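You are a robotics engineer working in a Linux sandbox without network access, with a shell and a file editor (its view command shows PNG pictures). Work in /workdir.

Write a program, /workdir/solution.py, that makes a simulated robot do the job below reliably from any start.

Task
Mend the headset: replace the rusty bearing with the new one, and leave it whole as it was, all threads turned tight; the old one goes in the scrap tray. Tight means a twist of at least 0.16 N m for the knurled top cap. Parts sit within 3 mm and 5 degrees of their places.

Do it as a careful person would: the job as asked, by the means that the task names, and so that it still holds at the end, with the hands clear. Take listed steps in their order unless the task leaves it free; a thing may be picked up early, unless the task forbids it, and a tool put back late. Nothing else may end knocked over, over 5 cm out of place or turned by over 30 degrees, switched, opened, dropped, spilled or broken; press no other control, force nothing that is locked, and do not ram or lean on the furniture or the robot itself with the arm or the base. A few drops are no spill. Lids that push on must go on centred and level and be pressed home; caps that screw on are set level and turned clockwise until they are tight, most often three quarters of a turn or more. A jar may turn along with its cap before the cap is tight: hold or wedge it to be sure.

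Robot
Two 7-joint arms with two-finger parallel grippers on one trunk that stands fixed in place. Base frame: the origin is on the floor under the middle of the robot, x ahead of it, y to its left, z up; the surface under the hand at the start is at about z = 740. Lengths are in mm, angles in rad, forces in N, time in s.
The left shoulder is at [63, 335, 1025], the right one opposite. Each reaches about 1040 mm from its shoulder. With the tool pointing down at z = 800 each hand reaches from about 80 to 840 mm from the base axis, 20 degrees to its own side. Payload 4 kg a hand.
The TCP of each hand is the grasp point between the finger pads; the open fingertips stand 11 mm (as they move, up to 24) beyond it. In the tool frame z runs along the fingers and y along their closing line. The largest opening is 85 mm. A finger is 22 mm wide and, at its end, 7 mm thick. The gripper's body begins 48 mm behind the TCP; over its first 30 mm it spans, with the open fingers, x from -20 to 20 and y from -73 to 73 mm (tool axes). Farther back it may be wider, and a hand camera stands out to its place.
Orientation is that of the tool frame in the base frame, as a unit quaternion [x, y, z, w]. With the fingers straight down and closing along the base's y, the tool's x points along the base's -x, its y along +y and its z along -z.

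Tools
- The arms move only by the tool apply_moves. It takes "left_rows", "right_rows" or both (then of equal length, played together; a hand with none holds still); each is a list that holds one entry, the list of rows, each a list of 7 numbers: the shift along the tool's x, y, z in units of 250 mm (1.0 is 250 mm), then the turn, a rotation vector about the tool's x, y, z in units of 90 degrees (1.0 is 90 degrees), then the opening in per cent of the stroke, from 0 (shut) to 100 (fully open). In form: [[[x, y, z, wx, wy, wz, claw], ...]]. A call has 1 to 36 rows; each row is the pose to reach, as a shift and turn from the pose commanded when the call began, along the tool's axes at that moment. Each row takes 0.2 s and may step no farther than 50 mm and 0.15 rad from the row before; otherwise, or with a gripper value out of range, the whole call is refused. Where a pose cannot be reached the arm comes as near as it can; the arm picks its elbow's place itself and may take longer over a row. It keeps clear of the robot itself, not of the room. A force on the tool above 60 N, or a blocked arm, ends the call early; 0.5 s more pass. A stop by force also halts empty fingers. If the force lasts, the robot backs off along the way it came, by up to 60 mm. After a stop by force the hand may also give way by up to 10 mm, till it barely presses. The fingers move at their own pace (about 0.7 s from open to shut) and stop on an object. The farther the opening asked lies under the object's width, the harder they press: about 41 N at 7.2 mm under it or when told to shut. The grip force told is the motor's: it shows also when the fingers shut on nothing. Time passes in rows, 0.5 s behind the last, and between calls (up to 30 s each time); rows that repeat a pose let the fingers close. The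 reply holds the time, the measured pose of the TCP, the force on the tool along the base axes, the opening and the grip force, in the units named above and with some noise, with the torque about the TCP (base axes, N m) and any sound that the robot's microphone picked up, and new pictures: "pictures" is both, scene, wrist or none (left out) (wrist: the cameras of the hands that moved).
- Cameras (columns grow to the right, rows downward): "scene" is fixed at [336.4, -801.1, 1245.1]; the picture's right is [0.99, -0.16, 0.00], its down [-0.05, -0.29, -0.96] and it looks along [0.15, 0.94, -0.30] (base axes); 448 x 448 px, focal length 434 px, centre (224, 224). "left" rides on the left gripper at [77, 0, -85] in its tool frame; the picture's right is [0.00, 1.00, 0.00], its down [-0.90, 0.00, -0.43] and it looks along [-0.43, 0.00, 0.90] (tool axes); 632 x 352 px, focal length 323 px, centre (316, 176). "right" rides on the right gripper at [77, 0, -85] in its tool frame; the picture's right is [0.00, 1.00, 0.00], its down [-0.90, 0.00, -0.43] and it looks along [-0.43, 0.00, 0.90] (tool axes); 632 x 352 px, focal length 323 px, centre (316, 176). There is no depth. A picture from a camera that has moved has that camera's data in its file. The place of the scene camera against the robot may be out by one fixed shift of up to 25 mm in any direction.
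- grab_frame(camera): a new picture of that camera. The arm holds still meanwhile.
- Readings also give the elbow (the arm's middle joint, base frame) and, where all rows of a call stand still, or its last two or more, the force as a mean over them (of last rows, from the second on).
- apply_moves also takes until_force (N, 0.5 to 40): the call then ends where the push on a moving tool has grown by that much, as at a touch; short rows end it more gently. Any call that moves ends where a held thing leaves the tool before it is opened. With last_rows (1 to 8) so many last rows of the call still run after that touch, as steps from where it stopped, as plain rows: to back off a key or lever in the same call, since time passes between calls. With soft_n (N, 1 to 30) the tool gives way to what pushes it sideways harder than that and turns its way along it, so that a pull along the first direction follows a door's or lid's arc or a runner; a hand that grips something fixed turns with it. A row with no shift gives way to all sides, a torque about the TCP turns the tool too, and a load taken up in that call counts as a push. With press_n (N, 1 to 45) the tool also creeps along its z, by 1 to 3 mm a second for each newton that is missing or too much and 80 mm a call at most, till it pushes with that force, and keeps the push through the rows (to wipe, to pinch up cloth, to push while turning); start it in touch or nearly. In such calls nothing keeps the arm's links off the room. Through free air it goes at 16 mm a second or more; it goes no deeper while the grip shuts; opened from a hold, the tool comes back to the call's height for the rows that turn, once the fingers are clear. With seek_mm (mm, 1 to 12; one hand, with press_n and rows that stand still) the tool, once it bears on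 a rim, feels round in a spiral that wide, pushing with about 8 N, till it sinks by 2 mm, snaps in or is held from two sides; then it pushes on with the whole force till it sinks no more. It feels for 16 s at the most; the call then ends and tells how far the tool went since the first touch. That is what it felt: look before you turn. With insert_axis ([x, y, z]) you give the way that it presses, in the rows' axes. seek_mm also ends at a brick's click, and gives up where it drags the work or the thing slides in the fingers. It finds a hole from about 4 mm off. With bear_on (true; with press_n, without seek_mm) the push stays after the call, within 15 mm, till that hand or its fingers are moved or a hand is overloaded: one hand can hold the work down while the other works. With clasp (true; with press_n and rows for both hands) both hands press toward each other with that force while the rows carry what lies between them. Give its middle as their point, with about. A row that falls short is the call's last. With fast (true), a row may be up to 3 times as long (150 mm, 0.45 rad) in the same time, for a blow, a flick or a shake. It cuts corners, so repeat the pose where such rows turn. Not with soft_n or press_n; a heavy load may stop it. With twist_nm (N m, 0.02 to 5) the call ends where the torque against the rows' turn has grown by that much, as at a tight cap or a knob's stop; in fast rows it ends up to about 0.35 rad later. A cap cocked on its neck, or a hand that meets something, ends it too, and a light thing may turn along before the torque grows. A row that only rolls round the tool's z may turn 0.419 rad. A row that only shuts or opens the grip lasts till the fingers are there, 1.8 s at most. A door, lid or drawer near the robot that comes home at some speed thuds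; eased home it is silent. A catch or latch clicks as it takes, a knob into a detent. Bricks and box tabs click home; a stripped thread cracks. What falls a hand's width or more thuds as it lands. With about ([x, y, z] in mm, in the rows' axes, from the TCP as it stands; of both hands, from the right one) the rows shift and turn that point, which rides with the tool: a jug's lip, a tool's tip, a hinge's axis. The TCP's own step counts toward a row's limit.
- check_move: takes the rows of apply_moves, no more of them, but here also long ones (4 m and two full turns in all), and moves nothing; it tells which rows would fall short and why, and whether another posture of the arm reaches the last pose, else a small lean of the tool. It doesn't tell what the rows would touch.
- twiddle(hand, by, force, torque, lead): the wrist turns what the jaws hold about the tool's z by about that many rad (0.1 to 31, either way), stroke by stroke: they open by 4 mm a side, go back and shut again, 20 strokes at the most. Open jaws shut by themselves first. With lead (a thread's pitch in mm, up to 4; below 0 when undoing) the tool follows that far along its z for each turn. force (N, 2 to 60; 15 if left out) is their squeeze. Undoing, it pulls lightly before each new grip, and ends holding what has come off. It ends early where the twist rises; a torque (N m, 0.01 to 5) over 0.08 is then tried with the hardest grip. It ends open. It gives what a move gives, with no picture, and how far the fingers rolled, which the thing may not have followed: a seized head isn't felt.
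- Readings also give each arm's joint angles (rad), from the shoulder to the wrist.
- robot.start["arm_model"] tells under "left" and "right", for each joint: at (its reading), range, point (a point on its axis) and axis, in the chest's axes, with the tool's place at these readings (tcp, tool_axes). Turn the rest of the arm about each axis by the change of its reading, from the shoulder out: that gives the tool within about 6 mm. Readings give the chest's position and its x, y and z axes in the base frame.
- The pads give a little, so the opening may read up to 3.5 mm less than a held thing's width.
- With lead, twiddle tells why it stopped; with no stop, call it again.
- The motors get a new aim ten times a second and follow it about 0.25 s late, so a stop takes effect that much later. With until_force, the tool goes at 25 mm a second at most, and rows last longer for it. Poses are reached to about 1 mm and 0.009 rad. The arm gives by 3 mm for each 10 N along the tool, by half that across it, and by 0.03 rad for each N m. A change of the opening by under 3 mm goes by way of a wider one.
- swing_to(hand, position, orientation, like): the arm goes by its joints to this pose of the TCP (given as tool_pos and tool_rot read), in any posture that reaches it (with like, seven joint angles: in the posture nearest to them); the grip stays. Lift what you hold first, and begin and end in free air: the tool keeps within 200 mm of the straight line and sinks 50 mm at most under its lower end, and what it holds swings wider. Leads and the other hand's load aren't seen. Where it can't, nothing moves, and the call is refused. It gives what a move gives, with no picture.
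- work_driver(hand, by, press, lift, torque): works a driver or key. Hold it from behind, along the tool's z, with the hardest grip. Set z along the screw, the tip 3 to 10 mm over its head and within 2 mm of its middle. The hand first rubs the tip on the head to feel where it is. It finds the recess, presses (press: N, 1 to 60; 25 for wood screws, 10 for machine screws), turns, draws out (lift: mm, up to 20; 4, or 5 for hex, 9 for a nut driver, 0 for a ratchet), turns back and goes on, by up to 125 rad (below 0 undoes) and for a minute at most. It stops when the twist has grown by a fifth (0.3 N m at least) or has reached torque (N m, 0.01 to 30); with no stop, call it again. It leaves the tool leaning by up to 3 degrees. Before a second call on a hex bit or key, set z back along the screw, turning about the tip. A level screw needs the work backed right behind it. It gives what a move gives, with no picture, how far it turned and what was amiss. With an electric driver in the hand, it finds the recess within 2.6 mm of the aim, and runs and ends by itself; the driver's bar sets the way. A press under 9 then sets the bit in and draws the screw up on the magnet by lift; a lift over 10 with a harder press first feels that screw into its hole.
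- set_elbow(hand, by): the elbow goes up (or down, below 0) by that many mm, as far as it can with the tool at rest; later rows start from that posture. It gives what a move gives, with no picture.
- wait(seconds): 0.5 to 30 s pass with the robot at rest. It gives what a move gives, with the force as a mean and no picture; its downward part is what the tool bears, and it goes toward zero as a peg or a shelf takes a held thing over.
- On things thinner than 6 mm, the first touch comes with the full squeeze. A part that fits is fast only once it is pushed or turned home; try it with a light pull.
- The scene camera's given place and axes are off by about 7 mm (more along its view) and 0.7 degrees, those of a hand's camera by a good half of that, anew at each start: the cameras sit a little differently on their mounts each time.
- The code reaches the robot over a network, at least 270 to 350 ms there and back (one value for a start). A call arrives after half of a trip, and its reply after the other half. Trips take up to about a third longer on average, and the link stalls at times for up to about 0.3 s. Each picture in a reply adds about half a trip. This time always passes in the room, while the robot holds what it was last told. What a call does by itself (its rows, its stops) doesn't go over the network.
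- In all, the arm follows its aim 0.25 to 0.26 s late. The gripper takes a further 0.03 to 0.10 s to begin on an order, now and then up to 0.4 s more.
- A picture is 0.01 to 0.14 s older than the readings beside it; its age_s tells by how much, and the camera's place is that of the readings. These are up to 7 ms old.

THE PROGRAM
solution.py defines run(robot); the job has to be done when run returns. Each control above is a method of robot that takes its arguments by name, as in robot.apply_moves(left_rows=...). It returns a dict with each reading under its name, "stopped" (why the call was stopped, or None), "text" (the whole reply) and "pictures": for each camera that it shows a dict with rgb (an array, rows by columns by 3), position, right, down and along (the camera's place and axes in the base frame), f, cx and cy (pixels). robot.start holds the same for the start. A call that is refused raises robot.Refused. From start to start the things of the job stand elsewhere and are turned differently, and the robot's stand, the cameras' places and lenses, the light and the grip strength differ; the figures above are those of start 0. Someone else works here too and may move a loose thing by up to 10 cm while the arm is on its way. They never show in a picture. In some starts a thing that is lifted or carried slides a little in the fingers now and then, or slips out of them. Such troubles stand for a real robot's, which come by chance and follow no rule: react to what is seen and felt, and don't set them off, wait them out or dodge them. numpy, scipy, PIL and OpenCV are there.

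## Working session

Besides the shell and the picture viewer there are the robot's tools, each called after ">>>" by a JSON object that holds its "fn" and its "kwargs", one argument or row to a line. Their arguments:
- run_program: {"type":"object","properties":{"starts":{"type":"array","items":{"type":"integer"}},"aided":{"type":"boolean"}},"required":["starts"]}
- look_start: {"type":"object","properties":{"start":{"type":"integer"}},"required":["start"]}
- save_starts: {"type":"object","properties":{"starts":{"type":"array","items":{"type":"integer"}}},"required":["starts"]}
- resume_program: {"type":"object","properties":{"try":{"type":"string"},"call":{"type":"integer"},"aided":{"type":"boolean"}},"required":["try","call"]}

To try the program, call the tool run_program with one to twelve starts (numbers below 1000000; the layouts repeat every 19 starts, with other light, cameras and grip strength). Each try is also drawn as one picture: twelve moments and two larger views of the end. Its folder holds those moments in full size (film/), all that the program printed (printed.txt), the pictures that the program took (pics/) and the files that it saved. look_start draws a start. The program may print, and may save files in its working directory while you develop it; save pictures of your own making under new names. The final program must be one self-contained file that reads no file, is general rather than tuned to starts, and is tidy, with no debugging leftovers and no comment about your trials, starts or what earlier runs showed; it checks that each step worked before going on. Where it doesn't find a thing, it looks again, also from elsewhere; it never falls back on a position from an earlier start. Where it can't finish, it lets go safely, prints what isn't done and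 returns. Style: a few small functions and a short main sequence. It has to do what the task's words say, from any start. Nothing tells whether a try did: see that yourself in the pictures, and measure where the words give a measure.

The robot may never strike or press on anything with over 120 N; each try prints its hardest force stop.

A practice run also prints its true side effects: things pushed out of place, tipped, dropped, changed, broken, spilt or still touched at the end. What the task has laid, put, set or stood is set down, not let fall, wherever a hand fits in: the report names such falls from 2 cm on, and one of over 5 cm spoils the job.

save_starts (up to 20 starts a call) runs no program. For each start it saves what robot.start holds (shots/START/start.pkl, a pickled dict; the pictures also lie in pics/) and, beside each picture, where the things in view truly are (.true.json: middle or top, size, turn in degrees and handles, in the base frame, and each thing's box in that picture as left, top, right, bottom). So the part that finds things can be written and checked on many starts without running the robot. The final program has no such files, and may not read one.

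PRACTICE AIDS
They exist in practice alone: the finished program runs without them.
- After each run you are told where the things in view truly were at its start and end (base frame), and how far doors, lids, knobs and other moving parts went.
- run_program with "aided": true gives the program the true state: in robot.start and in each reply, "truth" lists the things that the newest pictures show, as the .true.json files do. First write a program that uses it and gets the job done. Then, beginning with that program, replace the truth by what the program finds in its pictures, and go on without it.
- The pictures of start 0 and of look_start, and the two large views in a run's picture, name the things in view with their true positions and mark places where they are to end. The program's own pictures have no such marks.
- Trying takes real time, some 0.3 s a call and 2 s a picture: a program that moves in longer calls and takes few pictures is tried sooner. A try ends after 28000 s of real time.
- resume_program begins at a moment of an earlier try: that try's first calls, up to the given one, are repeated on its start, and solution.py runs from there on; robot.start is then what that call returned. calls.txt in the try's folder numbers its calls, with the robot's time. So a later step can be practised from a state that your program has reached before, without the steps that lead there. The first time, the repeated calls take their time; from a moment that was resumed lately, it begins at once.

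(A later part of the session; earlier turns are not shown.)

```bash
cd /workdir && sed -n 296,375p dev/main.py; cat runs/015_start1/printed.txt | head -50; wc runs/015_start1/trace.txt
```

```text
                return False
        return True

    def settle(self, pose, tolerance=0.5):
        for _ in range(4):
            self.move(pose)
            if self.miss < tolerance:
                return

    def grip(self, gap):
        self.move(gap=gap, hold=2)

    def holds(self, part):
        return abs(self.opening - part.width) < 2.5

    def view(self):
        if self.side not in (self.reply.get('pictures') or {}):
            self.read(self.robot.apply_moves(
                **{self.side + '_rows': [[[0, 0, 0, 0, 0, 0, min(self.gap / 0.85, 100)]]]}, pictures='wrist'))
        return View(self.reply['pictures'][self.side], self.floor, self.mount)


# ---------------------------------------------------------------- the job

class Job:
    def __init__(self, robot):
        self.robot, self.hand = robot, Hand(robot, 'right')
        self.cap = Part('top cap', 36, 13, 278, 12, CAP)
        self.clamp = Part('clamp', 38.5, 22, 256, 24, CLAMP, yaw=-90)
        self.orange = Part('orange spacer', 35.5, 10, 246, 9.6, tube('orange', 17.9, 14.9, 10))
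        self.gold = Part('gold spacer', 35.5, 10, 236, 9.6, tube('gold', 17.9, 14.9, 10))
        self.cover = Part('dust cover', 44.5, 11, 225, 16, COVER)
        self.ring = Part('compression ring', 35.5, 5, 224, 4.6, tube('blue', 17.9, 14.8, 5))
        self.rusty = Part('rusty bearing', 40, 7, 217, 4.6, tube('brown', 20.3, 14.9, 7))
        self.new = Part('new bearing', 40, 7, 217, 4.6, BEARING)
        self.stack = [self.ring, self.cover, self.gold, self.orange, self.clamp]
        self.parts = [self.rusty, self.new, *self.stack, self.cap]
        self.axis = self.holder = self.tray = None
        self.yaw = 0.0                 # of the kit
        self.middle = 0.0              # of the fingers, along the tool's y
        self.held = None               # underside of the held part, in the tool's frame
        self.first_sight = None        # where the camera saw it as it was gripped

    # ---- getting about

    def in_kit(self, x, y):
        return self.axis + x * towards(self.yaw) + y * towards(self.yaw + 90)

    def kit_xy(self, points):
        return (points[..., :2] - self.axis) @ np.array([towards(self.yaw), towards(self.yaw + 90)]).T

    def in_front(self, pose):
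        return self.kit_xy(pose)[0] < -98 and -100 < pose[3] - self.yaw < 30 and abs(pose[4]) < 8

    def travel(self, goal, **options):
        """Go low in front of the frame, and otherwise over it."""
        def climb(pose):
            low = np.r_[pose[:2], max(pose[2], LOW), pose[3:]]
            gate = self.in_kit(*LANE) if self.in_front(pose) and pose[2] < HIGH else pose[:2]
            return [low, np.r_[gate, low[2:]], np.r_[gate, max(pose[2], HIGH), pose[3:]]]
        up, down = climb(self.hand.goal), climb(goal)[::-1]
        if self.in_front(self.hand.goal) and self.in_front(goal):
            up, down = up[:1], down[-1:]
        return self.hand.move(*up, *down, goal, **options)

    def over(self, xy, z, yaw=0.0, lean=0.0):
        """The hand's pose that has the middle of its fingers over a point."""
        return vec(*(xy[:2] - self.middle * towards(self.yaw + yaw + 90)), z, self.yaw + yaw, lean)

    def clearance(self, pose):
        """Room between the frame and the hand on its way straight down to a pose."""
        balls = attitude(*pose[3:]).apply(HAND[:, :3]) + pose[:3]
        x, y = self.kit_xy(balls).T
        return min(np.where(balls[:, 2] - HAND[:, 3] < top,
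                            np.hypot(x - x0, y - np.clip(y, y0, y1)) - radius - HAND[:, 3], 99).min()
                   for x0, y0, y1, radius, top in FRAME)

    # ---- finding the kit

    def look_for(self, name, finder):
t 1020.3 retries: put_on(top cap)@694 put_on(top cap)@726 put_on(top cap)@756 put_on(top cap)@787 put_on(top cap)@819
  786 10537 62962 runs/015_start1/trace.txt
```

View /workdir/start0/pics/000_scene.png

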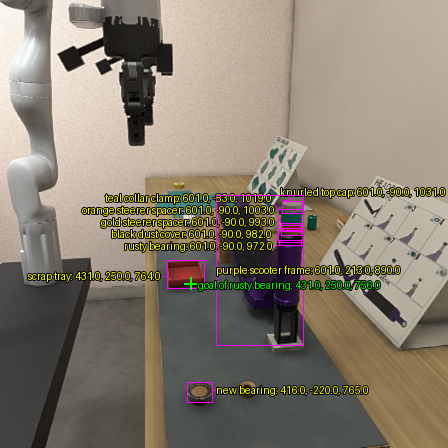

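View /workdir/start0/pics/000_right.png

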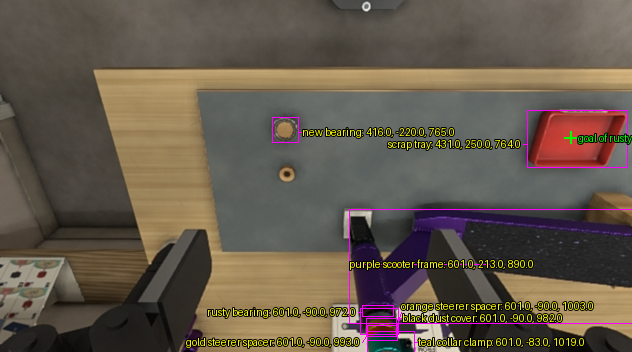

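```bash
cd /workdir && sed -n 375,395p dev/main.py; sed -n 1,175p runs/015_start1/trace.txt | cut -c1-190
```

```text
    def look_for(self, name, finder):
        for lookout in [None] + LOOKOUTS:
            if lookout:
                self.hand.move(vec(*self.hand.goal[:2], max(self.hand.goal[2], HIGH)), vec(*lookout, 0, 0),
                               hold=1, pictures='wrist')
            found = finder(self.hand.view())
            if found is not None:
                return found
        raise Stuck(f'the {name} is not to be seen')

    def spot_holder(self, view):
        pose, score = detect(view, HOLDER, [(0, 0, 0)])
        return pose if score > 0.45 else None

    def spot_cap(self, view):
        teal = view.blob('teal', self.clamp.top - 8)
        if len(teal) < 60 or abs(np.linalg.norm(teal.mean(0)[:2] - self.holder[:2]) - 167) > 50:
            return None
        pose, score = detect(view, CAP, [(self.cap.seat, 0, 0)], teal.mean(0), 35)
        return pose if score > 0.35 else None

> survey()
 #1 t3.0 apply  [317.8, -200.6, 496.6] [-0.0, 0.0, 0.1] F [-1.0, 0.4, 1.5] Tz -0.01 op 85.3 g 0.0   
 > look_for(holder,spot_holder)
  > spot_holder(view)
   < detect(view,wood,((0,0,0))) = ([445.4, -268.7, 0.0, 0.0, 0.0],0.74)
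  < spot_holder = [445.4, -268.7, 0.0, 0.0, 0.0]
 < look_for = [445.4, -268.7, 0.0, 0.0, 0.0]
 > look_for(top cap,spot_cap)
  > spot_cap(view)
   < detect(view,light,((278,0,0)),[535.9, -133.1, 270.0],35) = ([545.6, -140.1, 278.0, 0.0, 0.0],0.53)
  < spot_cap = [545.6, -140.1, 278.0, 0.0, 0.0]
 < look_for = [545.6, -140.1, 278.0, 0.0, 0.0]
 > look_for(scrap tray,spot_tray)
  > spot_tray(view)
  < spot_tray = [383.0, 197.7]
 < look_for = [383.0, 197.7]
 > calibrate()
  #2 t7.2 apply  [447.0, -268.2, 110.5] [-0.0, 0.3, 0.7] F [0.6, 1.1, 1.2] Tz 0.0 op 85.3 g 0.1   
  #3 t8.7 apply  [445.2, -268.4, 111.1] [-0.2, -0.3, 1.5] F [-0.3, -0.2, 0.1] Tz 0.01 op 85.3 g 0.0   PIC0
  < detect(view,wood,((0,0,0)),[445.4, -268.7, 0.0, 0.0, 0.0],30) = ([444.4, -268.7, 0.0, 0.0, 0.0],0.74)
  #4 t10.7 apply  [488.8, -268.3, 164.8] [-0.0, 0.0, 1.1] F [0.2, 0.3, 0.1] Tz 0.0 op 85.3 g 0.1   PIC1
  < detect(view,wood,((0,0,0)),[445.4, -268.7, 0.0, 0.0, 0.0],30) = ([446.4, -268.3, 0.0, 0.0, 0.0],0.75)
  #5 t13.0 apply  [396.2, -330.8, 123.9] [0.1, -0.2, 1.0] F [0.6, 0.0, -0.4] Tz 0.0 op 85.3 g 0.0   PIC2
  < detect(view,wood,((0,0,0)),[445.4, -268.7, 0.0, 0.0, 0.0],30) = ([443.5, -270.6, 0.0, 0.0, 0.0],0.73)
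  #6 t15.5 apply  [454.2, -230.2, 84.8] [0.1, -0.2, 1.1] F [0.4, -0.7, -0.1] Tz -0.01 op 85.3 g 0.0   PIC3
  < detect(view,wood,((0,0,0)),[445.4, -268.7, 0.0, 0.0, 0.0],30) = ([444.4, -267.2, 0.0, 0.0, 0.0],0.71)
  #7 t17.7 apply  [444.6, -268.5, 64.0] [0.1, -0.2, 1.1] F [-0.3, -0.6, -1.2] Tz 0.02 op 85.3 g 0.1   PIC4
  < detect(view,wood,((0,0,0)),[445.4, -268.7, 0.0, 0.0, 0.0],30) = ([444.0, -268.7, 0.0, 0.0, 0.0],0.70)
  #8 t21.8 apply  [445.1, -268.8, 65.3] [0.0, 0.1, -88.8] F [0.3, 0.3, -0.1] Tz 0.01 op 85.3 g 0.1   PIC5
  < detect(view,wood,((0,0,0)),[445.4, -268.7, 0.0, 0.0, 0.0],30) = ([446.1, -267.4, 0.0, 0.0, 0.0],0.69)
  #9 t24.1 apply  [406.4, -298.6, 145.9] [0.0, 0.1, -88.8] F [0.0, 0.4, 0.5] Tz 0.0 op 85.3 g 0.1   PIC6
  < detect(view,wood,((0,0,0)),[445.4, -268.7, 0.0, 0.0, 0.0],30) = ([445.5, -269.5, 0.0, 0.0, 0.0],0.72)
  #10 t28.1 apply  [415.7, -309.1, 144.5] [0.0, -0.2, -178.9] F [0.2, 0.0, -0.1] Tz -0.02 op 85.3 g 0.0   PIC7
  < detect(view,wood,((0,0,0)),[445.4, -268.7, 0.0, 0.0, 0.0],30) = ([445.7, -271.2, 0.0, 0.0, 0.0],0.76)
  #11 t30.4 apply  [443.2, -267.6, 63.0] [0.0, -0.2, -178.9] F [0.4, 0.4, -0.3] Tz 0.02 op 85.3 g 0.0   PIC8
  < detect(view,wood,((0,0,0)),[445.4, -268.7, 0.0, 0.0, 0.0],30) = ([447.5, -269.8, 0.0, 0.0, 0.0],0.66)
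  #12 t36.2 apply  [446.5, -269.4, 65.4] [-0.1, 0.0, -21.2] F [0.8, -0.3, -0.1] Tz 0.0 op 14.1 g 0.0   
  #13 t37.6 apply  [446.2, -269.3, 65.7] [-0.1, -0.1, 1.1] F [-0.2, 0.0, -0.6] Tz 0.0 op 14.1 g 0.0   
  #14 t40.6 apply {'until_force': 3} [445.2, -270.1, 38.3] [-0.1, -0.1, 0.9] F [0.3, -0.2, 0.3] Tz 0.03 op 14.1 g 0.0 stopped in row 11 (right hand): the force on the tool changed by as much
 mount [-0.5, 1.1, -6.1, -0.1, -0.0, -0.2] floor 751.9850063468444 axis [545.6, -140.1] yaw 1.08 lugs None
 > sight_cap()
  #15 t45.0 apply  [545.2, -141.0, 318.8] [0.1, 0.1, 1.0] F [0.1, 0.0, 0.3] Tz 0.01 op 60.3 g 0.1   PIC9
  < detect(view,light,((278,0,0)),[545.6, -140.1],25) = ([550.5, -138.8, 278.0, 0.0, 0.0],0.58)
  #16 t49.0 apply  [547.9, -140.0, 321.0] [0.0, 0.1, -88.9] F [0.8, 0.1, 1.2] Tz 0.02 op 60.6 g 0.1   PIC10
  < detect(view,light,((278,0,0)),[545.6, -140.1],25) = ([550.9, -138.6, 278.0, 0.0, 0.0],0.76)
  < lug_heading(view,[550.7, -138.7, 256.0, 0.0, 0.0]) = 90.04
 mount [-0.5, 1.1, -6.1, -0.1, -0.0, -0.2] floor 751.9850063468444 axis [550.7, -138.7] yaw 0.20 lugs 90.04
> bring(top cap,park)
 > take_off(top cap)
  > feel_top(0.00)
   #17 t52.8 apply  [551.9, -138.9, 321.3] [0.1, -0.1, 0.1] F [-0.5, 0.2, 0.4] Tz 0.0 op 32.4 g 0.0   
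   #18 t53.8 apply  [551.5, -138.4, 317.8] [0.1, 0.0, 0.0] F [-0.3, -0.3, -0.2] Tz 0.01 op 32.4 g 0.0   
   #19 t54.8 apply  [550.4, -138.7, 317.2] [0.1, -0.1, 0.5] F [0.0, 0.1, 0.9] Tz -0.01 op 32.4 g 0.1   
   #20 t56.2 apply {'until_force': 5} [550.8, -138.2, 313.8] [-0.0, -0.1, 0.5] F [0.2, 0.4, 0.9] Tz 0.02 op 32.8 g 0.1 stopped in row 3 (right hand): the force on the tool changed by as much
  < feel_top = 290.63
  #21 t57.6 apply  [550.3, -139.0, 315.7] [0.1, -0.1, 0.5] F [1.1, -0.2, 0.3] Tz -0.03 op 49.9 g 0.1   
  #22 t58.6 apply  [549.5, -138.2, 302.2] [-0.3, 0.1, -0.0] F [-0.2, 0.3, -0.2] Tz 0.0 op 49.9 g 0.1   
  #23 t59.6 apply  [550.7, -139.1, 300.9] [-0.3, 0.2, -0.0] F [-0.8, -0.6, 0.2] Tz 0.01 op 49.9 g 0.1   
  #24 t60.7 apply  [551.2, -138.3, 301.9] [0.1, -0.1, 0.0] F [1.1, -0.7, -0.2] Tz -0.01 op 49.9 g 0.0   
  #25 t61.6 apply  [551.1, -138.3, 301.8] [0.0, -0.1, 0.0] F [-0.8, 0.5, 1.3] Tz 0.0 op 49.9 g 0.0   
  > unscrew(291)
   #26 t125.3 twidd {'hand': 'right', 'by': -9.4, 'lead': -1.0, 'force': 30} [550.6, -139.1, 304.9] [-0.7, -0.3, -2.2] F [0.8, 0.2, -0.7] Tz -0.02 op 53.6 g 0.0  ['fingers rolled: -9.407', '
   #27 t126.7 apply  [551.1, -139.4, 304.7] [-0.3, -0.6, -2.2] F [0.0, 0.6, -0.7] Tz -0.04 op 50.3 g 0.1   
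   #28 t127.6 apply  [551.4, -138.9, 301.7] [-0.0, 0.2, 0.2] F [0.1, -0.5, 0.7] Tz -0.01 op 50.3 g 0.1   
   #29 t128.7 apply  [550.7, -138.2, 302.2] [-0.0, 0.1, 0.2] F [0.2, 0.1, -0.6] Tz -0.04 op 50.3 g 0.2   
   #30 t129.7 apply  [550.7, -138.3, 302.0] [-0.0, 0.1, 0.2] F [0.9, 0.0, 1.2] Tz 0.0 op 50.3 g 0.0   
   #31 t185.1 twidd {'hand': 'right', 'by': -9.4, 'lead': -1.0, 'force': 30} [551.7, -139.2, 303.5] [-1.0, 0.2, -1.1] F [0.1, -0.6, 0.5] Tz 0.01 op 52.6 g 0.0  ['fingers rolled: -9.407', 'st
   #32 t186.5 apply  [551.1, -140.1, 303.8] [0.1, 0.2, -1.1] F [0.0, -0.8, 0.9] Tz -0.03 op 50.5 g 0.0   
   #33 t187.5 apply  [551.2, -138.5, 301.9] [-0.0, -0.1, 0.1] F [0.4, -0.7, 0.3] Tz 0.01 op 50.5 g 0.0   
   #34 t188.5 apply  [551.0, -138.4, 301.5] [-0.0, 0.0, 0.1] F [-0.3, -0.3, -0.2] Tz -0.01 op 50.5 g 0.1   
   #35 t189.5 apply  [551.0, -138.4, 301.4] [-0.0, 0.0, 0.1] F [-0.8, -0.5, -0.1] Tz -0.02 op 50.5 g 0.1   
   #36 t190.5 apply  [551.1, -138.4, 301.4] [-0.0, 0.0, 0.1] F [0.4, -0.1, -0.5] Tz -0.01 op 50.5 g 0.2   
   #37 t227.1 twidd {'hand': 'right', 'by': -9.4, 'lead': -1.0, 'force': 30} [551.4, -139.1, 307.3] [-0.0, -0.1, 20.0] F [0.1, 0.2, -0.2] Tz 0.03 op 35.8 g 42.5 it has come off its thread an
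   > lift_off(top cap)
    #38 t228.5 apply {'until_force': 20} [550.9, -139.7, 321.6] [0.1, -0.1, 20.0] F [-0.3, 0.4, 0.0] Tz 0.01 op 35.8 g 42.7   
   < lift_off = True
   #39 t229.9 apply  [551.0, -139.2, 319.6] [-0.0, -0.1, 0.5] F [-0.4, 0.5, -0.5] Tz 0.0 op 35.8 g 42.3   
  < unscrew = True
 < take_off = True
 > park(top cap)
  > set_down(top cap,[445.7, -269.3, 0.0, 0.0, 0.0],14)
   #40 t234.2 apply  [444.7, -270.4, 54.5] [-0.0, 0.1, 0.1] F [0.9, 0.3, -0.4] Tz 0.01 op 35.8 g 42.8   PIC11
   > check_hold(top cap)
    > sight_held(top cap)
    < sight_held = (([0.6, 0.6, 20.9],[0.6, 0.6, 20.7],[-0.2, 0.6, 21.5]),-1.31,0.63,0.63)
   < check_hold = True
   #41 t237.7 apply {'until_force': 3} [446.9, -269.1, 34.3] [-0.0, 0.1, 0.1] F [0.3, -0.1, 0.0] Tz 0.01 op 35.8 g 42.7 stopped in row 10 (right hand): the force on the tool changed by as mu
   #42 t239.4 apply  [446.9, -269.1, 34.3] [-0.0, 0.1, 0.1] F [0.0, 0.3, 0.0] Tz -0.02 op 48.1 g 0.0   
   #43 t240.8 apply  [446.3, -269.4, 83.7] [-0.0, 0.1, 0.1] F [0.9, -0.3, 0.2] Tz -0.01 op 48.1 g 0.0   PIC12
   < detect(view,light,((14,0,0)),[446.3, -268.5, 14.0, 0.0, 0.0],8) = ([446.4, -268.5, 14.0, 0.0, 0.0],0.73)
  < set_down = True
 < park = True
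> bring(clamp,park)
 > take_off(clamp)
  > feel_top(-90)
   #44 t246.4 apply  [548.2, -138.8, 319.7] [0.0, -0.1, -89.7] F [-0.6, -0.2, 0.0] Tz -0.01 op 33.5 g 0.1   
   #45 t247.4 apply  [549.6, -139.7, 317.0] [0.1, -0.3, -89.6] F [-0.5, -0.1, 0.3] Tz -0.01 op 33.5 g 0.0   
   #46 t248.4 apply  [549.5, -139.6, 317.2] [0.1, -0.3, -89.6] F [-0.4, -0.1, 0.4] Tz 0.02 op 33.5 g 0.2   
   #47 t249.4 apply  [549.5, -138.5, 317.0] [-0.1, 0.3, -89.6] F [-0.3, -1.3, -0.6] Tz 0.01 op 33.5 g 0.0   
   #48 t250.4 apply  [549.4, -138.4, 317.5] [-0.1, 0.3, -90.1] F [0.4, -0.1, -0.1] Tz -0.01 op 33.5 g 0.1   
   #49 t252.5 apply {'until_force': 5} [550.8, -138.4, 301.1] [0.0, 0.1, -90.1] F [1.0, -0.7, 1.8] Tz 0.03 op 33.5 g 0.0 stopped in row 6 (right hand): the force on the tool changed by as mu
  < feel_top = 277.93
  #50 t253.9 apply  [550.4, -138.2, 302.3] [0.0, -0.1, -89.8] F [-0.3, -0.7, 0.7] Tz -0.01 op 53.3 g 0.1   
  #51 t254.9 apply  [550.1, -138.8, 277.3] [0.0, -0.1, -89.8] F [-0.1, 0.4, 0.3] Tz 0.0 op 53.3 g 0.1   
  #52 t255.9 apply  [550.1, -138.7, 277.4] [0.0, -0.1, -89.8] F [0.0, 0.2, -0.7] Tz -0.03 op 53.3 g 0.0   
  #53 t256.9 apply  [550.0, -138.5, 276.1] [0.0, -0.1, -89.8] F [-0.3, 0.6, -0.4] Tz 0.01 op 53.3 g 0.1   
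  #54 t258.0 apply  [550.1, -138.5, 276.2] [0.0, -0.1, -89.8] F [-0.4, 0.9, 0.1] Tz -0.03 op 53.3 g 0.1   
  > close_on(clamp,[550.7, -138.7, 256.0, 0.0, 0.0])
   #55 t260.0 apply  [550.7, -138.7, 276.5] [0.0, -0.1, -89.8] F [0.1, 0.5, 0.9] Tz -0.04 op 37.7 g 36.2   PIC13
  < close_on = True
  > lift_off(clamp)
   #56 t262.7 apply {'until_force': 20} [549.9, -138.1, 321.4] [0.0, 0.3, -89.8] F [-0.6, -0.5, -0.7] Tz 0.01 op 37.7 g 36.3   
  < lift_off = True
 < take_off = True
 > park(clamp)
  > set_down(clamp,[401.4, -354.2],0)
   #57 t267.3 apply  [399.7, -354.7, 30.9] [-0.1, 0.3, -89.8] F [-0.7, -0.1, -1.1] Tz 0.02 op 37.7 g 36.3   
   #58 t269.1 apply {'until_force': 3} [401.8, -353.4, 22.9] [0.0, 0.0, -89.8] F [0.0, 0.4, -0.6] Tz 0.02 op 37.7 g 36.5 stopped in row 5 (right hand): the force on the tool changed by as mu
   #59 t270.7 apply  [401.8, -353.4, 22.9] [0.0, 0.0, -89.8] F [0.3, 0.5, 0.4] Tz -0.02 op 50.7 g 0.0   
   #60 t272.1 apply  [400.8, -354.7, 73.6] [0.1, -0.1, -89.8] F [-0.5, 0.1, -0.5] Tz 0.01 op 50.7 g 0.0   PIC14
   < detect(view,teal,((0,0,0)),[402.4, -353.4, 0.0, 0.0, 0.0],8) = ([400.7, -354.3, 0.0, 0.0, 0.0],0.63)
  < set_down = True
 < park = True
> bring(orange spacer,park)
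 > take_off(orange spacer)
  > feel_top(0.00)
   #61 t278.4 apply  [548.9, -139.7, 320.7] [0.1, -0.1, 0.5] F [0.1, -0.9, -0.1] Tz -0.01 op 32.9 g 0.0   
   #62 t279.4 apply  [550.7, -139.2, 317.0] [0.2, 0.1, 0.3] F [0.7, 0.2, 0.1] Tz -0.02 op 32.9 g 0.1   
   #63 t282.7 apply {'until_force': 5} [551.2, -139.9, 278.2] [0.2, 0.0, 0.2] F [-0.1, -0.8, 1.0] Tz 0.01 op 32.9 g 0.3 stopped in row 12 (right hand): the force on the tool changed by as mu
  < feel_top = 255.03
  #64 t284.1 apply  [550.8, -139.9, 279.7] [-0.3, 0.2, 0.2] F [0.3, 0.1, 0.7] Tz -0.02 op 50.0 g 0.0   
  #65 t285.1 apply  [550.4, -139.9, 270.3] [0.1, 0.0, 0.3] F [-0.3, 0.1, 0.6] Tz -0.03 op 50.0 g 0.0   
  #66 t286.1 apply  [551.0, -138.8, 269.3] [0.2, 0.0, 0.3] F [0.5, -0.6, -0.1] Tz -0.03 op 50.0 g 0.1   
  #67 t287.1 apply  [551.0, -138.9, 269.4] [0.2, 0.0, 0.3] F [-0.5, -0.2, 0.4] Tz -0.03 op 50.0 g 0.1   
  #68 t288.1 apply  [551.0, -138.9, 269.3] [0.2, 0.0, 0.3] F [-0.6, 0.6, -0.2] Tz -0.03 op 50.0 g 0.0   
  > close_on(orange spacer,[550.7, -138.7, 246.0, 0.0, 0.0])
   #69 t289.7 apply  [550.8, -139.1, 269.4] [-0.1, -0.6, 0.3] F [0.9, -2.4, 1.1] Tz 0.04 op 34.6 g 34.6   PIC15
  < close_on = True
  > lift_off(orange spacer)
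   #70 t292.9 apply {'until_force': 20} [549.9, -138.7, 319.5] [0.1, -0.1, -0.2] F [0.4, -0.4, 0.0] Tz 0.0 op 34.6 g 34.6   
  < lift_off = True
 < take_off = True
 > park(orange spacer)
  > set_down(orange spacer,[360.3, -29.4],0)
   #71 t297.1 apply  [361.6, -30.0, 33.6] [-0.2, -0.2, 0.2] F [-0.1, 0.7, -0.2] Tz 0.01 op 34.6 g 34.8   
   #72 t299.0 apply {'until_force': 3} [361.5, -30.6, 23.4] [-0.2, -0.2, 0.3] F [0.5, 0.1, 1.3] Tz 0.01 op 34.6 g 35.0 stopped in row 6 (right hand): the force on the tool changed by as much
   #73 t300.4 apply  [360.6, -30.2, 23.6] [-0.0, 0.2, 0.2] F [-1.3, 0.2, -0.3] Tz 0.02 op 48.0 g 0.1   
   #74 t301.8 apply  [359.5, -30.3, 73.5] [0.3, -0.5, 0.2] F [-1.0, 0.1, -0.2] Tz -0.02 op 48.0 g 0.1   PIC16
   < detect(view,orange,((0,0,0)),[361.3, -30.1, 0.0, 0.0, 0.0],8) = ([361.1, -30.2, 0.0, 0.0, 0.0],0.68)
  < set_down = True
 < park = True
> bring(gold spacer,park)
 > take_off(gold spacer)
  > feel_top(0.00)
   #75 t306.0 apply  [549.1, -139.7, 319.5] [0.0, 0.2, -0.1] F [-0.2, 0.5, 0.2] Tz 0.03 op 32.7 g 0.0   
   #76 t307.0 apply  [550.0, -140.5, 317.2] [-0.1, -0.1, 0.2] F [-0.4, -0.2, -1.1] Tz -0.03 op 32.7 g 0.0   
   #77 t308.1 apply  [550.5, -139.4, 317.0] [-0.1, 0.0, 0.2] F [-1.1, -0.2, -0.3] Tz -0.01 op 32.7 g 0.0   
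   #78 t311.8 apply {'until_force': 5} [551.7, -139.4, 268.1] [-0.1, 0.0, 0.2] F [0.8, -0.5, 0.7] Tz -0.01 op 33.2 g 0.6 stopped in row 15 (right hand): the force on the tool changed by as m
  < feel_top = 244.93
  #79 t313.2 apply  [551.7, -139.1, 270.3] [-0.1, -0.1, 0.2] F [-0.9, -0.5, 0.1] Tz -0.02 op 49.3 g 0.1   
  #80 t314.3 apply  [550.6, -139.2, 259.5] [0.2, -0.2, 0.2] F [-0.1, 0.3, 0.4] Tz -0.01 op 49.3 g 0.1   
  > close_on(gold spacer,[550.7, -138.7, 236.0, 0.0, 0.0])
   #81 t315.9 apply  [550.5, -139.3, 259.5] [0.3, -0.2, 0.2] F [-0.3, -0.5, 0.3] Tz 0.0 op 34.8 g 37.8   PIC17
  < close_on = True
  > lift_off(gold spacer)
   #82 t319.4 apply {'until_force': 20} [551.2, -139.4, 320.7] [-0.2, 0.1, 0.2] F [0.6, -0.1, -1.0] Tz -0.02 op 34.8 g 37.6   
  < lift_off = True
 < take_off = True
 > park(gold spacer)
  > set_down(gold spacer,[430.3, -9.1],0)
   #83 t323.6 apply  [429.1, -8.6, 33.1] [0.2, 0.2, 0.2] F [-0.1, 1.0, -0.8] Tz -0.03 op 34.8 g 37.2   
   #84 t325.7 apply {'until_force': 3} [430.5, -10.2, 23.5] [0.2, 0.2, 0.2] F [0.2, 0.6, 0.0] Tz 0.05 op 34.8 g 37.6 stopped in row 7 (right hand): the force on the tool changed by as much a
   #85 t327.1 apply  [429.8, -9.6, 23.4] [0.2, 0.2, 0.2] F [0.9, 0.7, 0.1] Tz 0.0 op 48.0 g 0.2   
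   #86 t328.6 apply  [429.9, -10.6, 74.6] [-0.5, 0.0, 0.2] F [0.4, -0.9, 1.6] Tz -0.02 op 48.0 g 0.2   PIC18
   < detect(view,gold,((0,0,0)),[430.5, -9.5, 0.0, 0.0, 0.0],8) = ([431.0, -9.3, 0.0, 0.0, 0.0],0.66)
```

```bash
cd /workdir && sed -n 176,620p runs/015_start1/trace.txt | grep -v "^ *< \(take_off\|close_on\|lift_off\|park\|set_down\) = True" | cut -c1-150 | sed -e 's/ Tz [-0-9.]*//' -e 's/stopped in row.*/STOP/' | sed -n '1,30p;130,330p'
```

```text
> bring(dust cover,park)
 > take_off(dust cover)
  > feel_top(0.00)
   #87 t333.0 apply  [547.3, -138.1, 319.9] [-0.5, 0.1, 0.2] F [0.8, -0.8, -0.3] op 32.9 g 0.0   
   #88 t334.1 apply  [549.8, -139.6, 318.0] [-0.5, 0.0, 0.2] F [-0.4, 0.0, 0.7] op 32.9 g 0.2   
   #89 t335.1 apply  [550.9, -138.9, 317.5] [0.1, -0.3, 0.2] F [0.6, -0.7, 0.1] op 32.9 g 0.1   
   #90 t336.1 apply  [550.8, -138.8, 317.1] [0.1, -0.2, 0.2] F [-0.5, -0.5, 0.0] op 32.9 g 0.1   
   #91 t340.1 apply {'until_force': 5} [552.2, -138.3, 259.2] [0.1, -0.2, 0.2] F [0.8, -0.1, 1.7] op 32.9 g 0.2 STOP
  < feel_top = 236.03
  #92 t341.6 apply  [551.8, -138.4, 261.5] [0.1, -0.2, 0.2] F [0.3, 0.4, 0.1] op 58.7 g 0.2   
  #93 t342.6 apply  [551.4, -139.2, 241.7] [-0.2, 0.3, 0.2] F [-0.7, 0.8, -0.1] op 58.7 g 0.0   
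  #94 t343.6 apply  [551.4, -139.3, 241.5] [-0.2, 0.3, 0.2] F [0.1, 0.1, -0.1] op 58.7 g 0.0   
  #95 t344.6 apply  [551.4, -139.3, 241.5] [-0.2, 0.3, 0.2] F [-0.6, 0.5, 0.1] op 58.7 g 0.1   
  #96 t345.6 apply  [550.3, -139.0, 241.7] [0.1, -0.3, -0.3] F [0.3, 1.2, -0.3] op 58.7 g 0.1   
  > close_on(dust cover,[550.7, -138.7, 225.0, 0.0, 0.0])
   #97 t347.2 apply  [550.1, -139.1, 241.4] [0.1, -0.2, 0.2] F [-0.3, -0.5, 1.7] op 44.3 g 36.8   PIC19
  > lift_off(dust cover)
   #98 t351.4 apply {'until_force': 20} [550.2, -140.0, 320.1] [-0.1, 0.3, 0.2] F [0.1, -0.6, -0.1] op 44.3 g 37.3   
 > park(dust cover)
  > set_down(dust cover,[431.0, -9.3, 0.0, 0.0, 0.0],6.00)
   #99 t355.6 apply  [429.4, -8.6, 31.6] [-0.0, -0.1, 0.2] F [0.5, 0.4, 0.0] op 44.3 g 37.3   PIC20
   > check_hold(dust cover)
    > sight_held(dust cover)
    < sight_held = (([-0.8, 0.7, 16.4],[0.0, 0.6, 15.3],[1.2, 1.0, 13.6]),0.94,0.47,0.49)
   < check_hold = True
   #100 t359.5 apply {'until_force': 3} [430.2, -10.4, 22.6] [-0.0, -0.1, 0.2] F [-0.6, 0.1, 0.1] op 44.3 g 37.3 STOP
   #101 t361.2 apply  [430.2, -10.4, 22.6] [0.1, -0.1, 0.2] F [-0.2, 0.5, 0.2] op 56.1 g 0.0   
   #102 t362.7 apply  [432.5, -10.0, 71.5] [0.1, -0.1, 0.2] F [-0.6, -0.6, 0.1] op 56.1 g 0.0   PIC21
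   < detect(view,black,((6.00,0,0)),[431.0, -9.7, 6.0, 0.0, 0.0],8) = ([431.3, -9.6, 6.0, 0.0, 0.0],0.55)
> bring(compression ring,park)
  < sight_held = (([-0.8, 0.7, 23.3],[-0.1, 0.7, 22.4],[-1.2, 0.6, 23.9]),-2.25,0.53,0.55)
 < pick_up = True
 > put_on(compression ring)
  #161 t488.5 apply  [551.2, -139.9, 319.2] [-0.0, 0.0, 0.2] F [-0.5, -0.4, 0.0] op 34.9 g 42.4   PIC31
  > check_hold(compression ring)
   > sight_held(compression ring)
   < sight_held = (([-0.4, 0.6, 23.3],[-0.0, 0.6, 22.8],[-2.1, 0.5, 25.6]),-4.31,0.70,0.73)
  < check_hold = True
  #162 t492.9 apply {'until_force': 4} [550.5, -139.6, 291.6] [0.2, -0.1, 0.2] F [1.1, 2.3, 0.2] op 34.9 g 42.3   
  #163 t496.1 apply {'until_force': 9} [550.7, -139.6, 247.0] [-0.0, -0.1, 0.1] F [-1.5, 0.3, 6.3] op 34.9 g 41.7   
  > clear_steerer(compression ring)
   #164 t498.0 apply  [550.2, -139.6, 243.7] [-0.0, 0.0, 0.2] F [0.0, -0.1, 0.4] op 49.6 g 0.2   
   #165 t499.6 apply  [548.5, -140.3, 319.8] [-0.0, 0.0, 0.2] F [0.0, -0.1, -0.5] op 49.6 g 0.1   
  > feel_top(0.00)
   #166 t500.9 apply  [549.8, -140.0, 319.3] [-0.0, 0.0, 0.2] F [1.4, -0.1, 0.4] op 32.7 g 0.2   
   #167 t502.0 apply  [549.9, -140.4, 316.3] [-0.0, 0.0, 0.2] F [-0.4, -0.1, -0.5] op 32.7 g 0.0   
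   #168 t503.0 apply  [550.3, -139.0, 316.4] [-0.0, 0.0, 0.2] F [0.3, 0.0, 0.5] op 32.7 g 0.0   
   #169 t504.0 apply  [550.3, -139.0, 316.4] [-0.0, 0.0, 0.2] F [0.6, -0.3, 0.1] op 32.7 g 0.0   
   #170 t505.0 apply  [550.5, -139.2, 316.9] [-0.0, 0.0, 0.2] F [-0.3, -0.1, -0.3] op 32.7 g 0.1   
   #171 t509.5 apply {'until_force': 5} [551.8, -139.0, 251.9] [-0.0, 0.0, 0.1] F [-0.2, -0.6, 0.8] op 32.7 g 0.0 STOP
  < feel_top = 228.73
 < put_on = True
> bring(dust cover,put_on)
 > pick_up(dust cover)
  > locate(dust cover)
   #172 t514.1 apply  [431.7, -10.8, 78.0] [-0.0, 0.0, 0.2] F [0.8, -0.1, -0.2] op 58.9 g 0.2   PIC32
   < detect(view,black,([6.0, 0.0, 0.0]),[431.3, -9.6, 6.0, 0.0, 0.0],40) = ([431.1, -9.4, 6.0, 0.0, 0.0],0.55)
  #173 t515.6 apply  [432.0, -10.9, 40.4] [-0.0, 0.0, 0.2] F [0.2, -0.2, -0.6] op 58.9 g 0.0   
  #174 t517.3 apply {'until_force': 8} [430.7, -9.0, 22.2] [-0.0, 0.0, 0.2] F [-0.1, -0.3, 0.6] op 58.9 g 0.1   
  #175 t518.3 apply  [430.9, -9.0, 22.7] [-0.0, 0.0, 0.2] F [-0.7, 0.6, 1.5] op 58.9 g 0.0   
  #176 t519.3 apply  [430.1, -10.2, 22.2] [-0.0, 0.0, 0.2] F [-0.1, -0.1, 0.1] op 58.9 g 0.1   
  #177 t520.3 apply  [430.1, -10.0, 22.2] [-0.0, 0.0, 0.2] F [0.6, 1.0, 0.1] op 58.9 g 0.1   
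  #178 t521.4 apply  [431.3, -10.5, 22.7] [-0.0, 0.0, 0.2] F [-1.1, -0.7, 0.0] op 58.9 g 0.0   
  > close_on(dust cover,[431.1, -9.4, 6.0, 0.0, 0.0])
   #179 t523.4 apply  [431.4, -10.4, 22.7] [-0.0, 0.0, 0.2] F [-0.4, -0.3, -0.2] op 44.3 g 37.4   PIC33
  > sight_held(dust cover)
  < sight_held = (([0.5, 0.7, 16.7],[1.3, 0.7, 15.5],[0.2, 0.6, 17.1]),-2.25,0.49,0.52)
 < pick_up = True
 > put_on(dust cover)
  #180 t529.5 apply  [551.0, -140.2, 319.8] [-0.0, 0.0, 0.2] F [-0.1, 0.1, -0.1] op 44.3 g 37.0   PIC34
  > check_hold(dust cover)
   > sight_held(dust cover)
   < sight_held = (([0.4, 0.6, 16.7],[1.6, 0.6, 15.1],[0.8, 0.6, 15.9]),-2.06,0.72,0.76)
  < check_hold = True
  #181 t534.0 apply {'until_force': 4} [550.3, -138.7, 286.9] [-0.1, -0.1, 0.1] F [0.8, -1.2, 0.6] op 44.3 g 37.7   
  #182 t537.2 apply {'until_force': 9} [550.6, -139.3, 241.6] [-0.0, -0.1, 0.1] F [1.0, -1.7, 5.1] op 44.3 g 37.7   
  > clear_steerer(dust cover)
   #183 t538.7 apply  [550.2, -138.6, 237.9] [0.1, -0.1, 0.1] F [-0.1, -0.7, -0.5] op 58.3 g 0.0   
   #184 t540.5 apply  [550.5, -138.2, 319.0] [0.1, -0.1, 0.1] F [0.0, -0.6, 0.4] op 58.3 g 0.0   
  > feel_top(0.00)
   #185 t542.0 apply  [550.1, -139.4, 319.7] [0.1, -0.1, 0.1] F [0.9, -0.1, -0.4] op 32.1 g 0.1   
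   #186 t543.1 apply  [550.0, -139.4, 316.8] [-0.0, -0.1, 0.1] F [0.4, -0.5, -0.7] op 32.1 g 0.0   
   #187 t544.1 apply  [551.6, -139.7, 317.0] [-0.0, 0.5, 0.1] F [0.9, 0.6, -1.3] op 32.1 g 0.0   
   #188 t545.1 apply  [551.3, -139.6, 317.4] [-0.0, 0.2, 0.1] F [-0.2, -0.4, 0.2] op 32.1 g 0.1   
   #189 t546.1 apply  [551.3, -139.6, 317.3] [-0.0, 0.2, 0.1] F [-0.2, 1.0, 0.7] op 32.1 g 0.2   
   #190 t550.3 apply {'until_force': 5} [551.8, -139.4, 259.2] [-0.0, 0.3, 0.1] F [-0.2, -0.4, 0.2] op 32.1 g 0.0 STOP
  < feel_top = 236.03
 < put_on = True
> bring(gold spacer,put_on)
 > pick_up(gold spacer)
  > locate(gold spacer)
   #191 t554.8 apply  [429.7, -10.9, 77.7] [-0.2, -0.3, 0.3] F [0.4, 0.2, 0.1] op 49.5 g 0.1   PIC35
   < detect(view,gold,([0.0, 0.0, 0.0]),[431.0, -9.3, 0.0, 0.0, 0.0],40) = ([430.7, -9.2, 0.0, 0.0, 0.0],0.66)
  #192 t556.2 apply  [430.7, -10.2, 42.1] [-0.0, 0.1, 0.5] F [0.0, -1.0, 0.0] op 49.5 g 0.0   
  #193 t557.8 apply {'until_force': 8} [432.2, -8.7, 21.6] [0.1, 0.0, 0.5] F [0.7, 0.9, -0.5] op 49.5 g 0.0   
  #194 t558.8 apply  [431.6, -9.9, 22.0] [0.1, 0.0, -0.1] F [0.8, 0.4, 0.6] op 49.5 g 0.1   
  #195 t559.8 apply  [431.7, -9.9, 22.0] [0.1, 0.0, -0.1] F [-0.5, 0.9, 0.3] op 49.5 g 0.0   
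  #196 t560.8 apply  [430.7, -9.4, 23.0] [0.1, 0.0, 0.5] F [0.1, -0.1, 0.7] op 49.5 g 0.1   
  > close_on(gold spacer,[430.7, -9.2, 0.0, 0.0, 0.0])
   #197 t562.4 apply  [430.8, -9.3, 23.2] [0.1, 0.0, 0.5] F [0.3, 0.5, 0.7] op 34.8 g 35.3   PIC36
  > sight_held(gold spacer)
  < sight_held = (([-0.4, 0.8, 23.2],[-0.4, 0.8, 23.1],[-1.0, 0.8, 23.8]),-1.50,0.50,0.51)
 < pick_up = True
 > put_on(gold spacer)
  #198 t568.2 apply  [549.9, -139.8, 321.0] [-0.1, -0.2, 0.1] F [0.1, -0.6, 0.5] op 34.8 g 35.2   PIC37
  > check_hold(gold spacer)
   > sight_held(gold spacer)
   < sight_held = (([-0.1, 0.5, 23.2],[0.4, 0.5, 22.5],[-1.4, 0.5, 24.8]),-3.00,0.61,0.63)
  < check_hold = True
  #199 t573.2 apply {'until_force': 4} [550.5, -138.9, 291.8] [-0.1, -0.2, -0.0] F [0.2, -1.3, -0.4] op 34.8 g 35.4   
  #200 t575.8 apply {'until_force': 9} [550.6, -139.2, 258.6] [-0.1, -0.5, -0.0] F [2.5, -1.5, 4.4] op 34.8 g 34.9   
  > clear_steerer(gold spacer)
   #201 t577.6 apply  [551.1, -138.9, 254.7] [0.2, 0.3, 0.1] F [0.4, -0.4, -0.2] op 50.0 g 0.0   
   #202 t579.2 apply  [549.8, -138.1, 319.1] [0.2, 0.2, 0.2] F [-0.9, 0.5, -0.1] op 50.0 g 0.0   
  > feel_top(0.00)
   #203 t580.8 apply  [549.4, -139.1, 318.9] [-0.1, -0.2, 0.2] F [-0.1, 0.4, 0.2] op 32.7 g 0.1   
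   #204 t581.8 apply  [550.1, -139.7, 316.6] [-0.1, -0.2, 0.1] F [1.0, 0.4, -0.9] op 32.7 g 0.1   
   #205 t582.8 apply  [551.4, -139.0, 317.4] [-0.0, -0.2, 0.2] F [-0.2, -0.7, 0.4] op 32.7 g 0.0   
   #206 t583.8 apply  [551.2, -138.8, 317.0] [0.2, 0.3, 0.1] F [0.1, 0.6, 0.1] op 32.7 g 0.1   
   #207 t584.8 apply  [551.1, -138.9, 317.0] [0.2, 0.3, 0.2] F [0.8, -1.2, 0.6] op 32.7 g 0.1   
   #208 t588.3 apply {'until_force': 5} [551.2, -140.0, 269.1] [-0.0, -0.1, 0.2] F [0.0, -0.2, 0.0] op 32.7 g 0.0 STOP
  < feel_top = 245.93
 < put_on = True
> bring(orange spacer,put_on)
 > pick_up(orange spacer)
  > locate(orange spacer)
   #209 t592.8 apply  [360.3, -33.3, 75.9] [-0.3, 0.0, 0.1] F [0.3, -0.1, 0.5] op 50.2 g 0.1   PIC38
   < detect(view,orange,([0.0, 0.0, 0.0]),[361.1, -30.2, 0.0, 0.0, 0.0],40) = ([361.3, -30.1, 0.0, 0.0, 0.0],0.68)
  #210 t594.3 apply  [360.2, -30.1, 42.2] [0.2, 0.0, 0.6] F [0.3, 0.1, -0.3] op 50.2 g 0.0   
  #211 t595.9 apply {'until_force': 8} [361.3, -29.9, 24.3] [0.1, 0.1, 0.2] F [0.5, -0.2, 0.6] op 50.2 g 0.0   
  #212 t596.9 apply  [361.3, -30.0, 24.3] [0.1, 0.0, 0.2] F [0.1, 0.5, 0.1] op 50.2 g 0.1   
  #213 t597.9 apply  [361.0, -30.1, 23.2] [0.1, 0.1, 0.2] F [0.6, -0.1, 0.3] op 50.2 g 0.0   
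  #214 t598.9 apply  [361.1, -30.0, 23.3] [0.1, 0.0, 0.2] F [0.7, -0.4, -0.1] op 50.2 g 0.1   
  #215 t599.9 apply  [361.1, -30.0, 23.3] [0.1, 0.1, 0.2] F [-0.3, -0.4, -0.4] op 50.2 g 0.1   
  > close_on(orange spacer,[361.3, -30.1, 0.0, 0.0, 0.0])
   #216 t601.5 apply  [362.2, -30.4, 23.3] [0.1, 0.0, 0.2] F [-0.1, 0.1, -0.7] op 34.8 g 34.4   PIC39
  > sight_held(orange spacer)
  < sight_held = (([0.9, 0.8, 23.3],[0.5, 0.7, 23.9],[-0.8, 0.7, 25.8]),-2.44,0.56,0.59)
 < pick_up = True
 > put_on(orange spacer)
  #217 t607.3 apply  [551.7, -138.9, 320.1] [-0.2, 0.0, 0.2] F [0.4, -0.1, -0.3] op 34.8 g 33.8   PIC40
  > check_hold(orange spacer)
   > sight_held(orange spacer)
   < sight_held = (([0.6, 0.8, 23.3],[0.2, 0.7, 23.8],[-1.2, 0.7, 25.6]),-3.19,0.66,0.70)
  < check_hold = True
  #218 t611.7 apply {'until_force': 4} [551.9, -139.1, 292.2] [-0.3, 0.1, 0.2] F [-2.1, -1.9, 0.0] op 34.8 g 34.1   
  #219 t613.9 apply {'until_force': 9} [551.6, -139.0, 268.8] [-0.1, 0.0, 0.2] F [0.4, -0.9, 3.9] op 34.8 g 34.2   
  > clear_steerer(orange spacer)
   #220 t615.7 apply  [551.0, -139.2, 266.0] [-0.2, 0.0, 0.2] F [-0.1, -0.2, -0.6] op 50.1 g 0.0   
   #221 t617.1 apply  [549.6, -138.8, 320.5] [0.3, -0.1, 0.2] F [0.7, 0.3, -0.2] op 50.1 g 0.2   
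  > feel_top(0.00)
   #222 t618.1 apply  [550.8, -139.2, 320.1] [0.2, -0.1, 0.2] F [-0.2, 0.0, 0.2] op 32.8 g 0.0   
   #223 t619.1 apply  [550.5, -139.4, 316.2] [0.2, -0.1, 0.2] F [0.6, -0.3, -0.2] op 32.8 g 0.1   
   #224 t620.1 apply  [552.0, -139.5, 316.8] [-0.2, 0.1, 0.2] F [0.2, 0.4, -0.7] op 32.8 g 0.1   
   #225 t621.2 apply  [550.6, -138.9, 316.5] [-0.2, 0.2, 0.2] F [0.4, 0.5, -0.2] op 32.8 g 0.0   
   #226 t622.2 apply  [550.7, -138.9, 316.6] [-0.2, 0.2, 0.2] F [0.5, 0.2, -0.4] op 32.8 g 0.0   
   #227 t625.4 apply {'until_force': 5} [551.2, -139.5, 278.2] [0.2, -0.1, 0.2] F [1.0, -0.3, 1.6] op 33.3 g 1.4 STOP
  < feel_top = 255.03
 < put_on = True
> bring(clamp,put_on)
 > pick_up(clamp)
  > locate(clamp)
   #228 t631.9 apply  [397.9, -353.7, 77.6] [0.0, 0.0, -89.9] F [-0.2, -0.5, 0.0] op 53.2 g 0.1   PIC41
   < detect(view,teal,([0.0, 0.0, 0.0]),[400.7, -354.3, 0.0, 0.0, 0.0],40) = ([400.5, -354.5, 0.0, 0.0, 0.0],0.64)
   < lug_heading(view,[400.5, -354.5, 0.0, 0.0, 0.0]) = 88.91
  #229 t633.4 apply  [400.0, -354.4, 52.9] [-0.1, 0.0, -89.9] F [0.6, 0.5, -0.1] op 53.2 g 0.0   
  #230 t635.4 apply {'until_force': 8} [400.6, -355.4, 22.5] [-0.1, -0.1, -89.9] F [0.9, -0.4, 0.1] op 53.2 g 0.1   
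  #231 t636.4 apply  [400.7, -355.3, 22.6] [-0.1, -0.1, -89.9] F [-0.5, -1.0, 0.0] op 53.2 g 0.0   
  #232 t637.4 apply  [399.8, -354.8, 22.7] [-0.1, -0.1, -89.9] F [0.5, -0.9, 0.3] op 53.2 g 0.1   
  > close_on(clamp,[400.5, -354.5, 0.0, 0.0, 0.0])
   #233 t639.0 apply  [399.9, -354.9, 22.9] [-0.1, -0.1, -89.9] F [0.5, 0.4, 0.8] op 37.7 g 37.5   PIC42
  > sight_held(clamp)
  < sight_held = (([0.9, -0.7, 22.9],[-1.8, -0.4, 25.9],[-2.2, -0.4, 26.2]),-0.75,0.46,0.51)
 < pick_up = True
 > put_on(clamp)
  #234 t645.4 apply  [550.5, -138.6, 320.5] [0.1, 0.1, -88.4] F [0.4, -0.8, -1.2] op 37.7 g 37.9   PIC43
  > check_hold(clamp)
   > sight_held(clamp)
   < sight_held = (([0.7, -0.6, 22.9],[-1.0, -0.2, 25.1],[-2.3, -0.2, 26.2]),-1.50,0.52,0.56)
  < check_hold = True
  #235 t649.5 apply {'until_force': 4} [551.0, -140.1, 292.0] [0.3, 0.3, -88.4] F [0.4, -0.6, 0.0] op 37.7 g 37.1   
  #236 t651.3 apply {'until_force': 9} [551.1, -139.8, 278.5] [-0.1, -0.1, -88.9] F [-1.1, 0.3, 4.5] op 37.7 g 37.6   
  > clear_steerer(clamp)
   #237 t653.1 apply  [551.3, -139.0, 274.7] [-0.1, -0.1, -88.9] F [0.1, -1.0, -0.7] op 52.7 g 0.1   
   #238 t654.5 apply  [550.5, -140.6, 320.6] [-0.1, -0.1, -88.4] F [0.0, 0.6, -0.5] op 52.7 g 0.0   
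  > feel_top(-90)
   #239 t656.1 apply  [550.1, -138.9, 319.8] [0.1, 0.0, -89.8] F [-1.0, 0.3, -0.5] op 32.7 g 0.1   
   #240 t657.1 apply  [550.2, -139.0, 316.8] [0.1, 0.0, -89.8] F [0.1, 0.4, -0.5] op 32.7 g 0.0   
   #241 t659.1 apply {'until_force': 5} [551.6, -138.0, 300.8] [0.1, 0.0, -89.8] F [0.6, -0.9, 1.5] op 32.7 g 0.4 STOP
  < feel_top = 277.63
 < put_on = True
> bring(top cap,put_on)
 > pick_up(top cap)
  > locate(top cap)
   #242 t664.7 apply  [442.4, -268.1, 88.3] [-0.0, 0.2, 0.2] F [-0.6, -0.2, 0.0] op 49.9 g 0.2   PIC44
   < detect(view,light,([14.0, 0.0, 0.0]),[446.4, -268.5, 14.0, 0.0, 0.0],40) = ([446.4, -268.5, 14.0, 0.0, 0.0],0.74)
  #243 t666.1 apply  [446.5, -269.3, 56.0] [-0.1, 0.2, 0.2] F [0.0, 0.6, -0.2] op 49.9 g 0.0   
  #244 t667.9 apply {'until_force': 8} [447.5, -268.9, 34.5] [-0.1, 0.1, 0.2] F [-0.3, 0.9, 0.7] op 49.9 g 0.1   
  #245 t669.0 apply  [448.7, -269.7, 33.9] [-0.1, 0.1, 0.2] F [0.0, 0.3, 0.7] op 49.9 g 0.0   
  #246 t670.0 apply  [447.7, -269.9, 34.0] [0.3, -0.2, 0.2] F [-0.5, 0.2, 0.0] op 49.9 g 0.1   
  #247 t671.0 apply  [446.7, -270.1, 34.1] [0.3, -0.2, 0.2] F [-0.6, -0.3, 0.6] op 49.9 g 0.2   
  #248 t672.0 apply  [446.6, -269.5, 34.2] [-0.1, 0.1, 0.2] F [-0.5, -0.3, 0.1] op 49.9 g 0.2   
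  > close_on(top cap,[446.4, -268.5, 14.0, 0.0, 0.0])
   #249 t673.6 apply  [446.6, -269.5, 34.5] [-0.1, 0.0, 0.2] F [0.3, 0.3, 2.5] op 36.0 g 35.3   PIC45
  > sight_held(top cap)
  < sight_held = (([0.4, 0.8, 20.5],[0.3, 0.8, 20.7],[-0.5, 0.8, 21.4]),-0.94,0.67,0.67)
 < pick_up = True
 > put_on(top cap)
  #250 t678.5 apply  [550.6, -138.9, 321.4] [-0.0, -0.1, 0.1] F [0.3, -0.1, -0.6] op 36.0 g 35.9   PIC46
  > check_hold(top cap)
   > sight_held(top cap)
   < sight_held = (([0.2, 0.6, 20.5],[-0.1, 0.6, 21.0],[-0.7, 0.6, 21.5]),-0.94,0.57,0.58)
  < check_hold = True
  #251 t681.9 apply {'until_force': 4} [550.5, -139.5, 302.6] [-0.0, 0.0, 0.1] F [-0.8, 0.7, 0.1] op 36.0 g 35.4 STOP
  > lift_off(top cap)
   #252 t683.5 apply {'until_force': 20} [550.3, -139.5, 321.3] [-0.0, -0.2, 0.1] F [-0.4, -0.4, 0.6] op 36.0 g 35.8   
  > park(top cap)
   > set_down(top cap,[445.7, -269.3, 0.0, 0.0, 0.0],14)
    #253 t687.7 apply  [445.1, -270.7, 54.1] [-0.2, 0.1, 0.1] F [0.3, 0.6, -1.0] op 36.0 g 35.9   PIC47
    > check_hold(top cap)
     > sight_held(top cap)
     < sight_held = (([-0.4, 0.6, 20.5],[-0.2, 0.6, 20.2],[-1.0, 0.6, 20.9]),-1.31,0.63,0.64)
    < check_hold = True
    #254 t691.2 apply {'until_force': 3} [445.3, -269.6, 34.2] [-0.2, 0.1, 0.2] F [-0.6, -0.5, 1.4] op 36.0 g 36.0 STOP
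    #255 t692.6 apply  [445.3, -269.7, 34.3] [0.2, -0.1, 0.2] F [0.3, -0.2, 0.4] op 48.0 g 0.0   
    #256 t694.0 apply  [445.1, -267.9, 84.0] [-0.2, 0.2, 0.1] F [0.3, -0.4, 0.5] op 48.0 g 0.0   PIC48
    < detect(view,light,((14,0,0)),[445.7, -269.1, 14.0, 0.0, 0.0],8) = ([445.2, -269.1, 14.0, 0.0, 0.0],0.73)
 < put_on = False
 > pick_up(top cap)
  > locate(top cap)
   #257 t696.0 apply  [445.2, -269.1, 88.6] [0.3, 0.1, 0.2] F [0.2, -0.1, -0.2] op 50.1 g 0.0   PIC49
```

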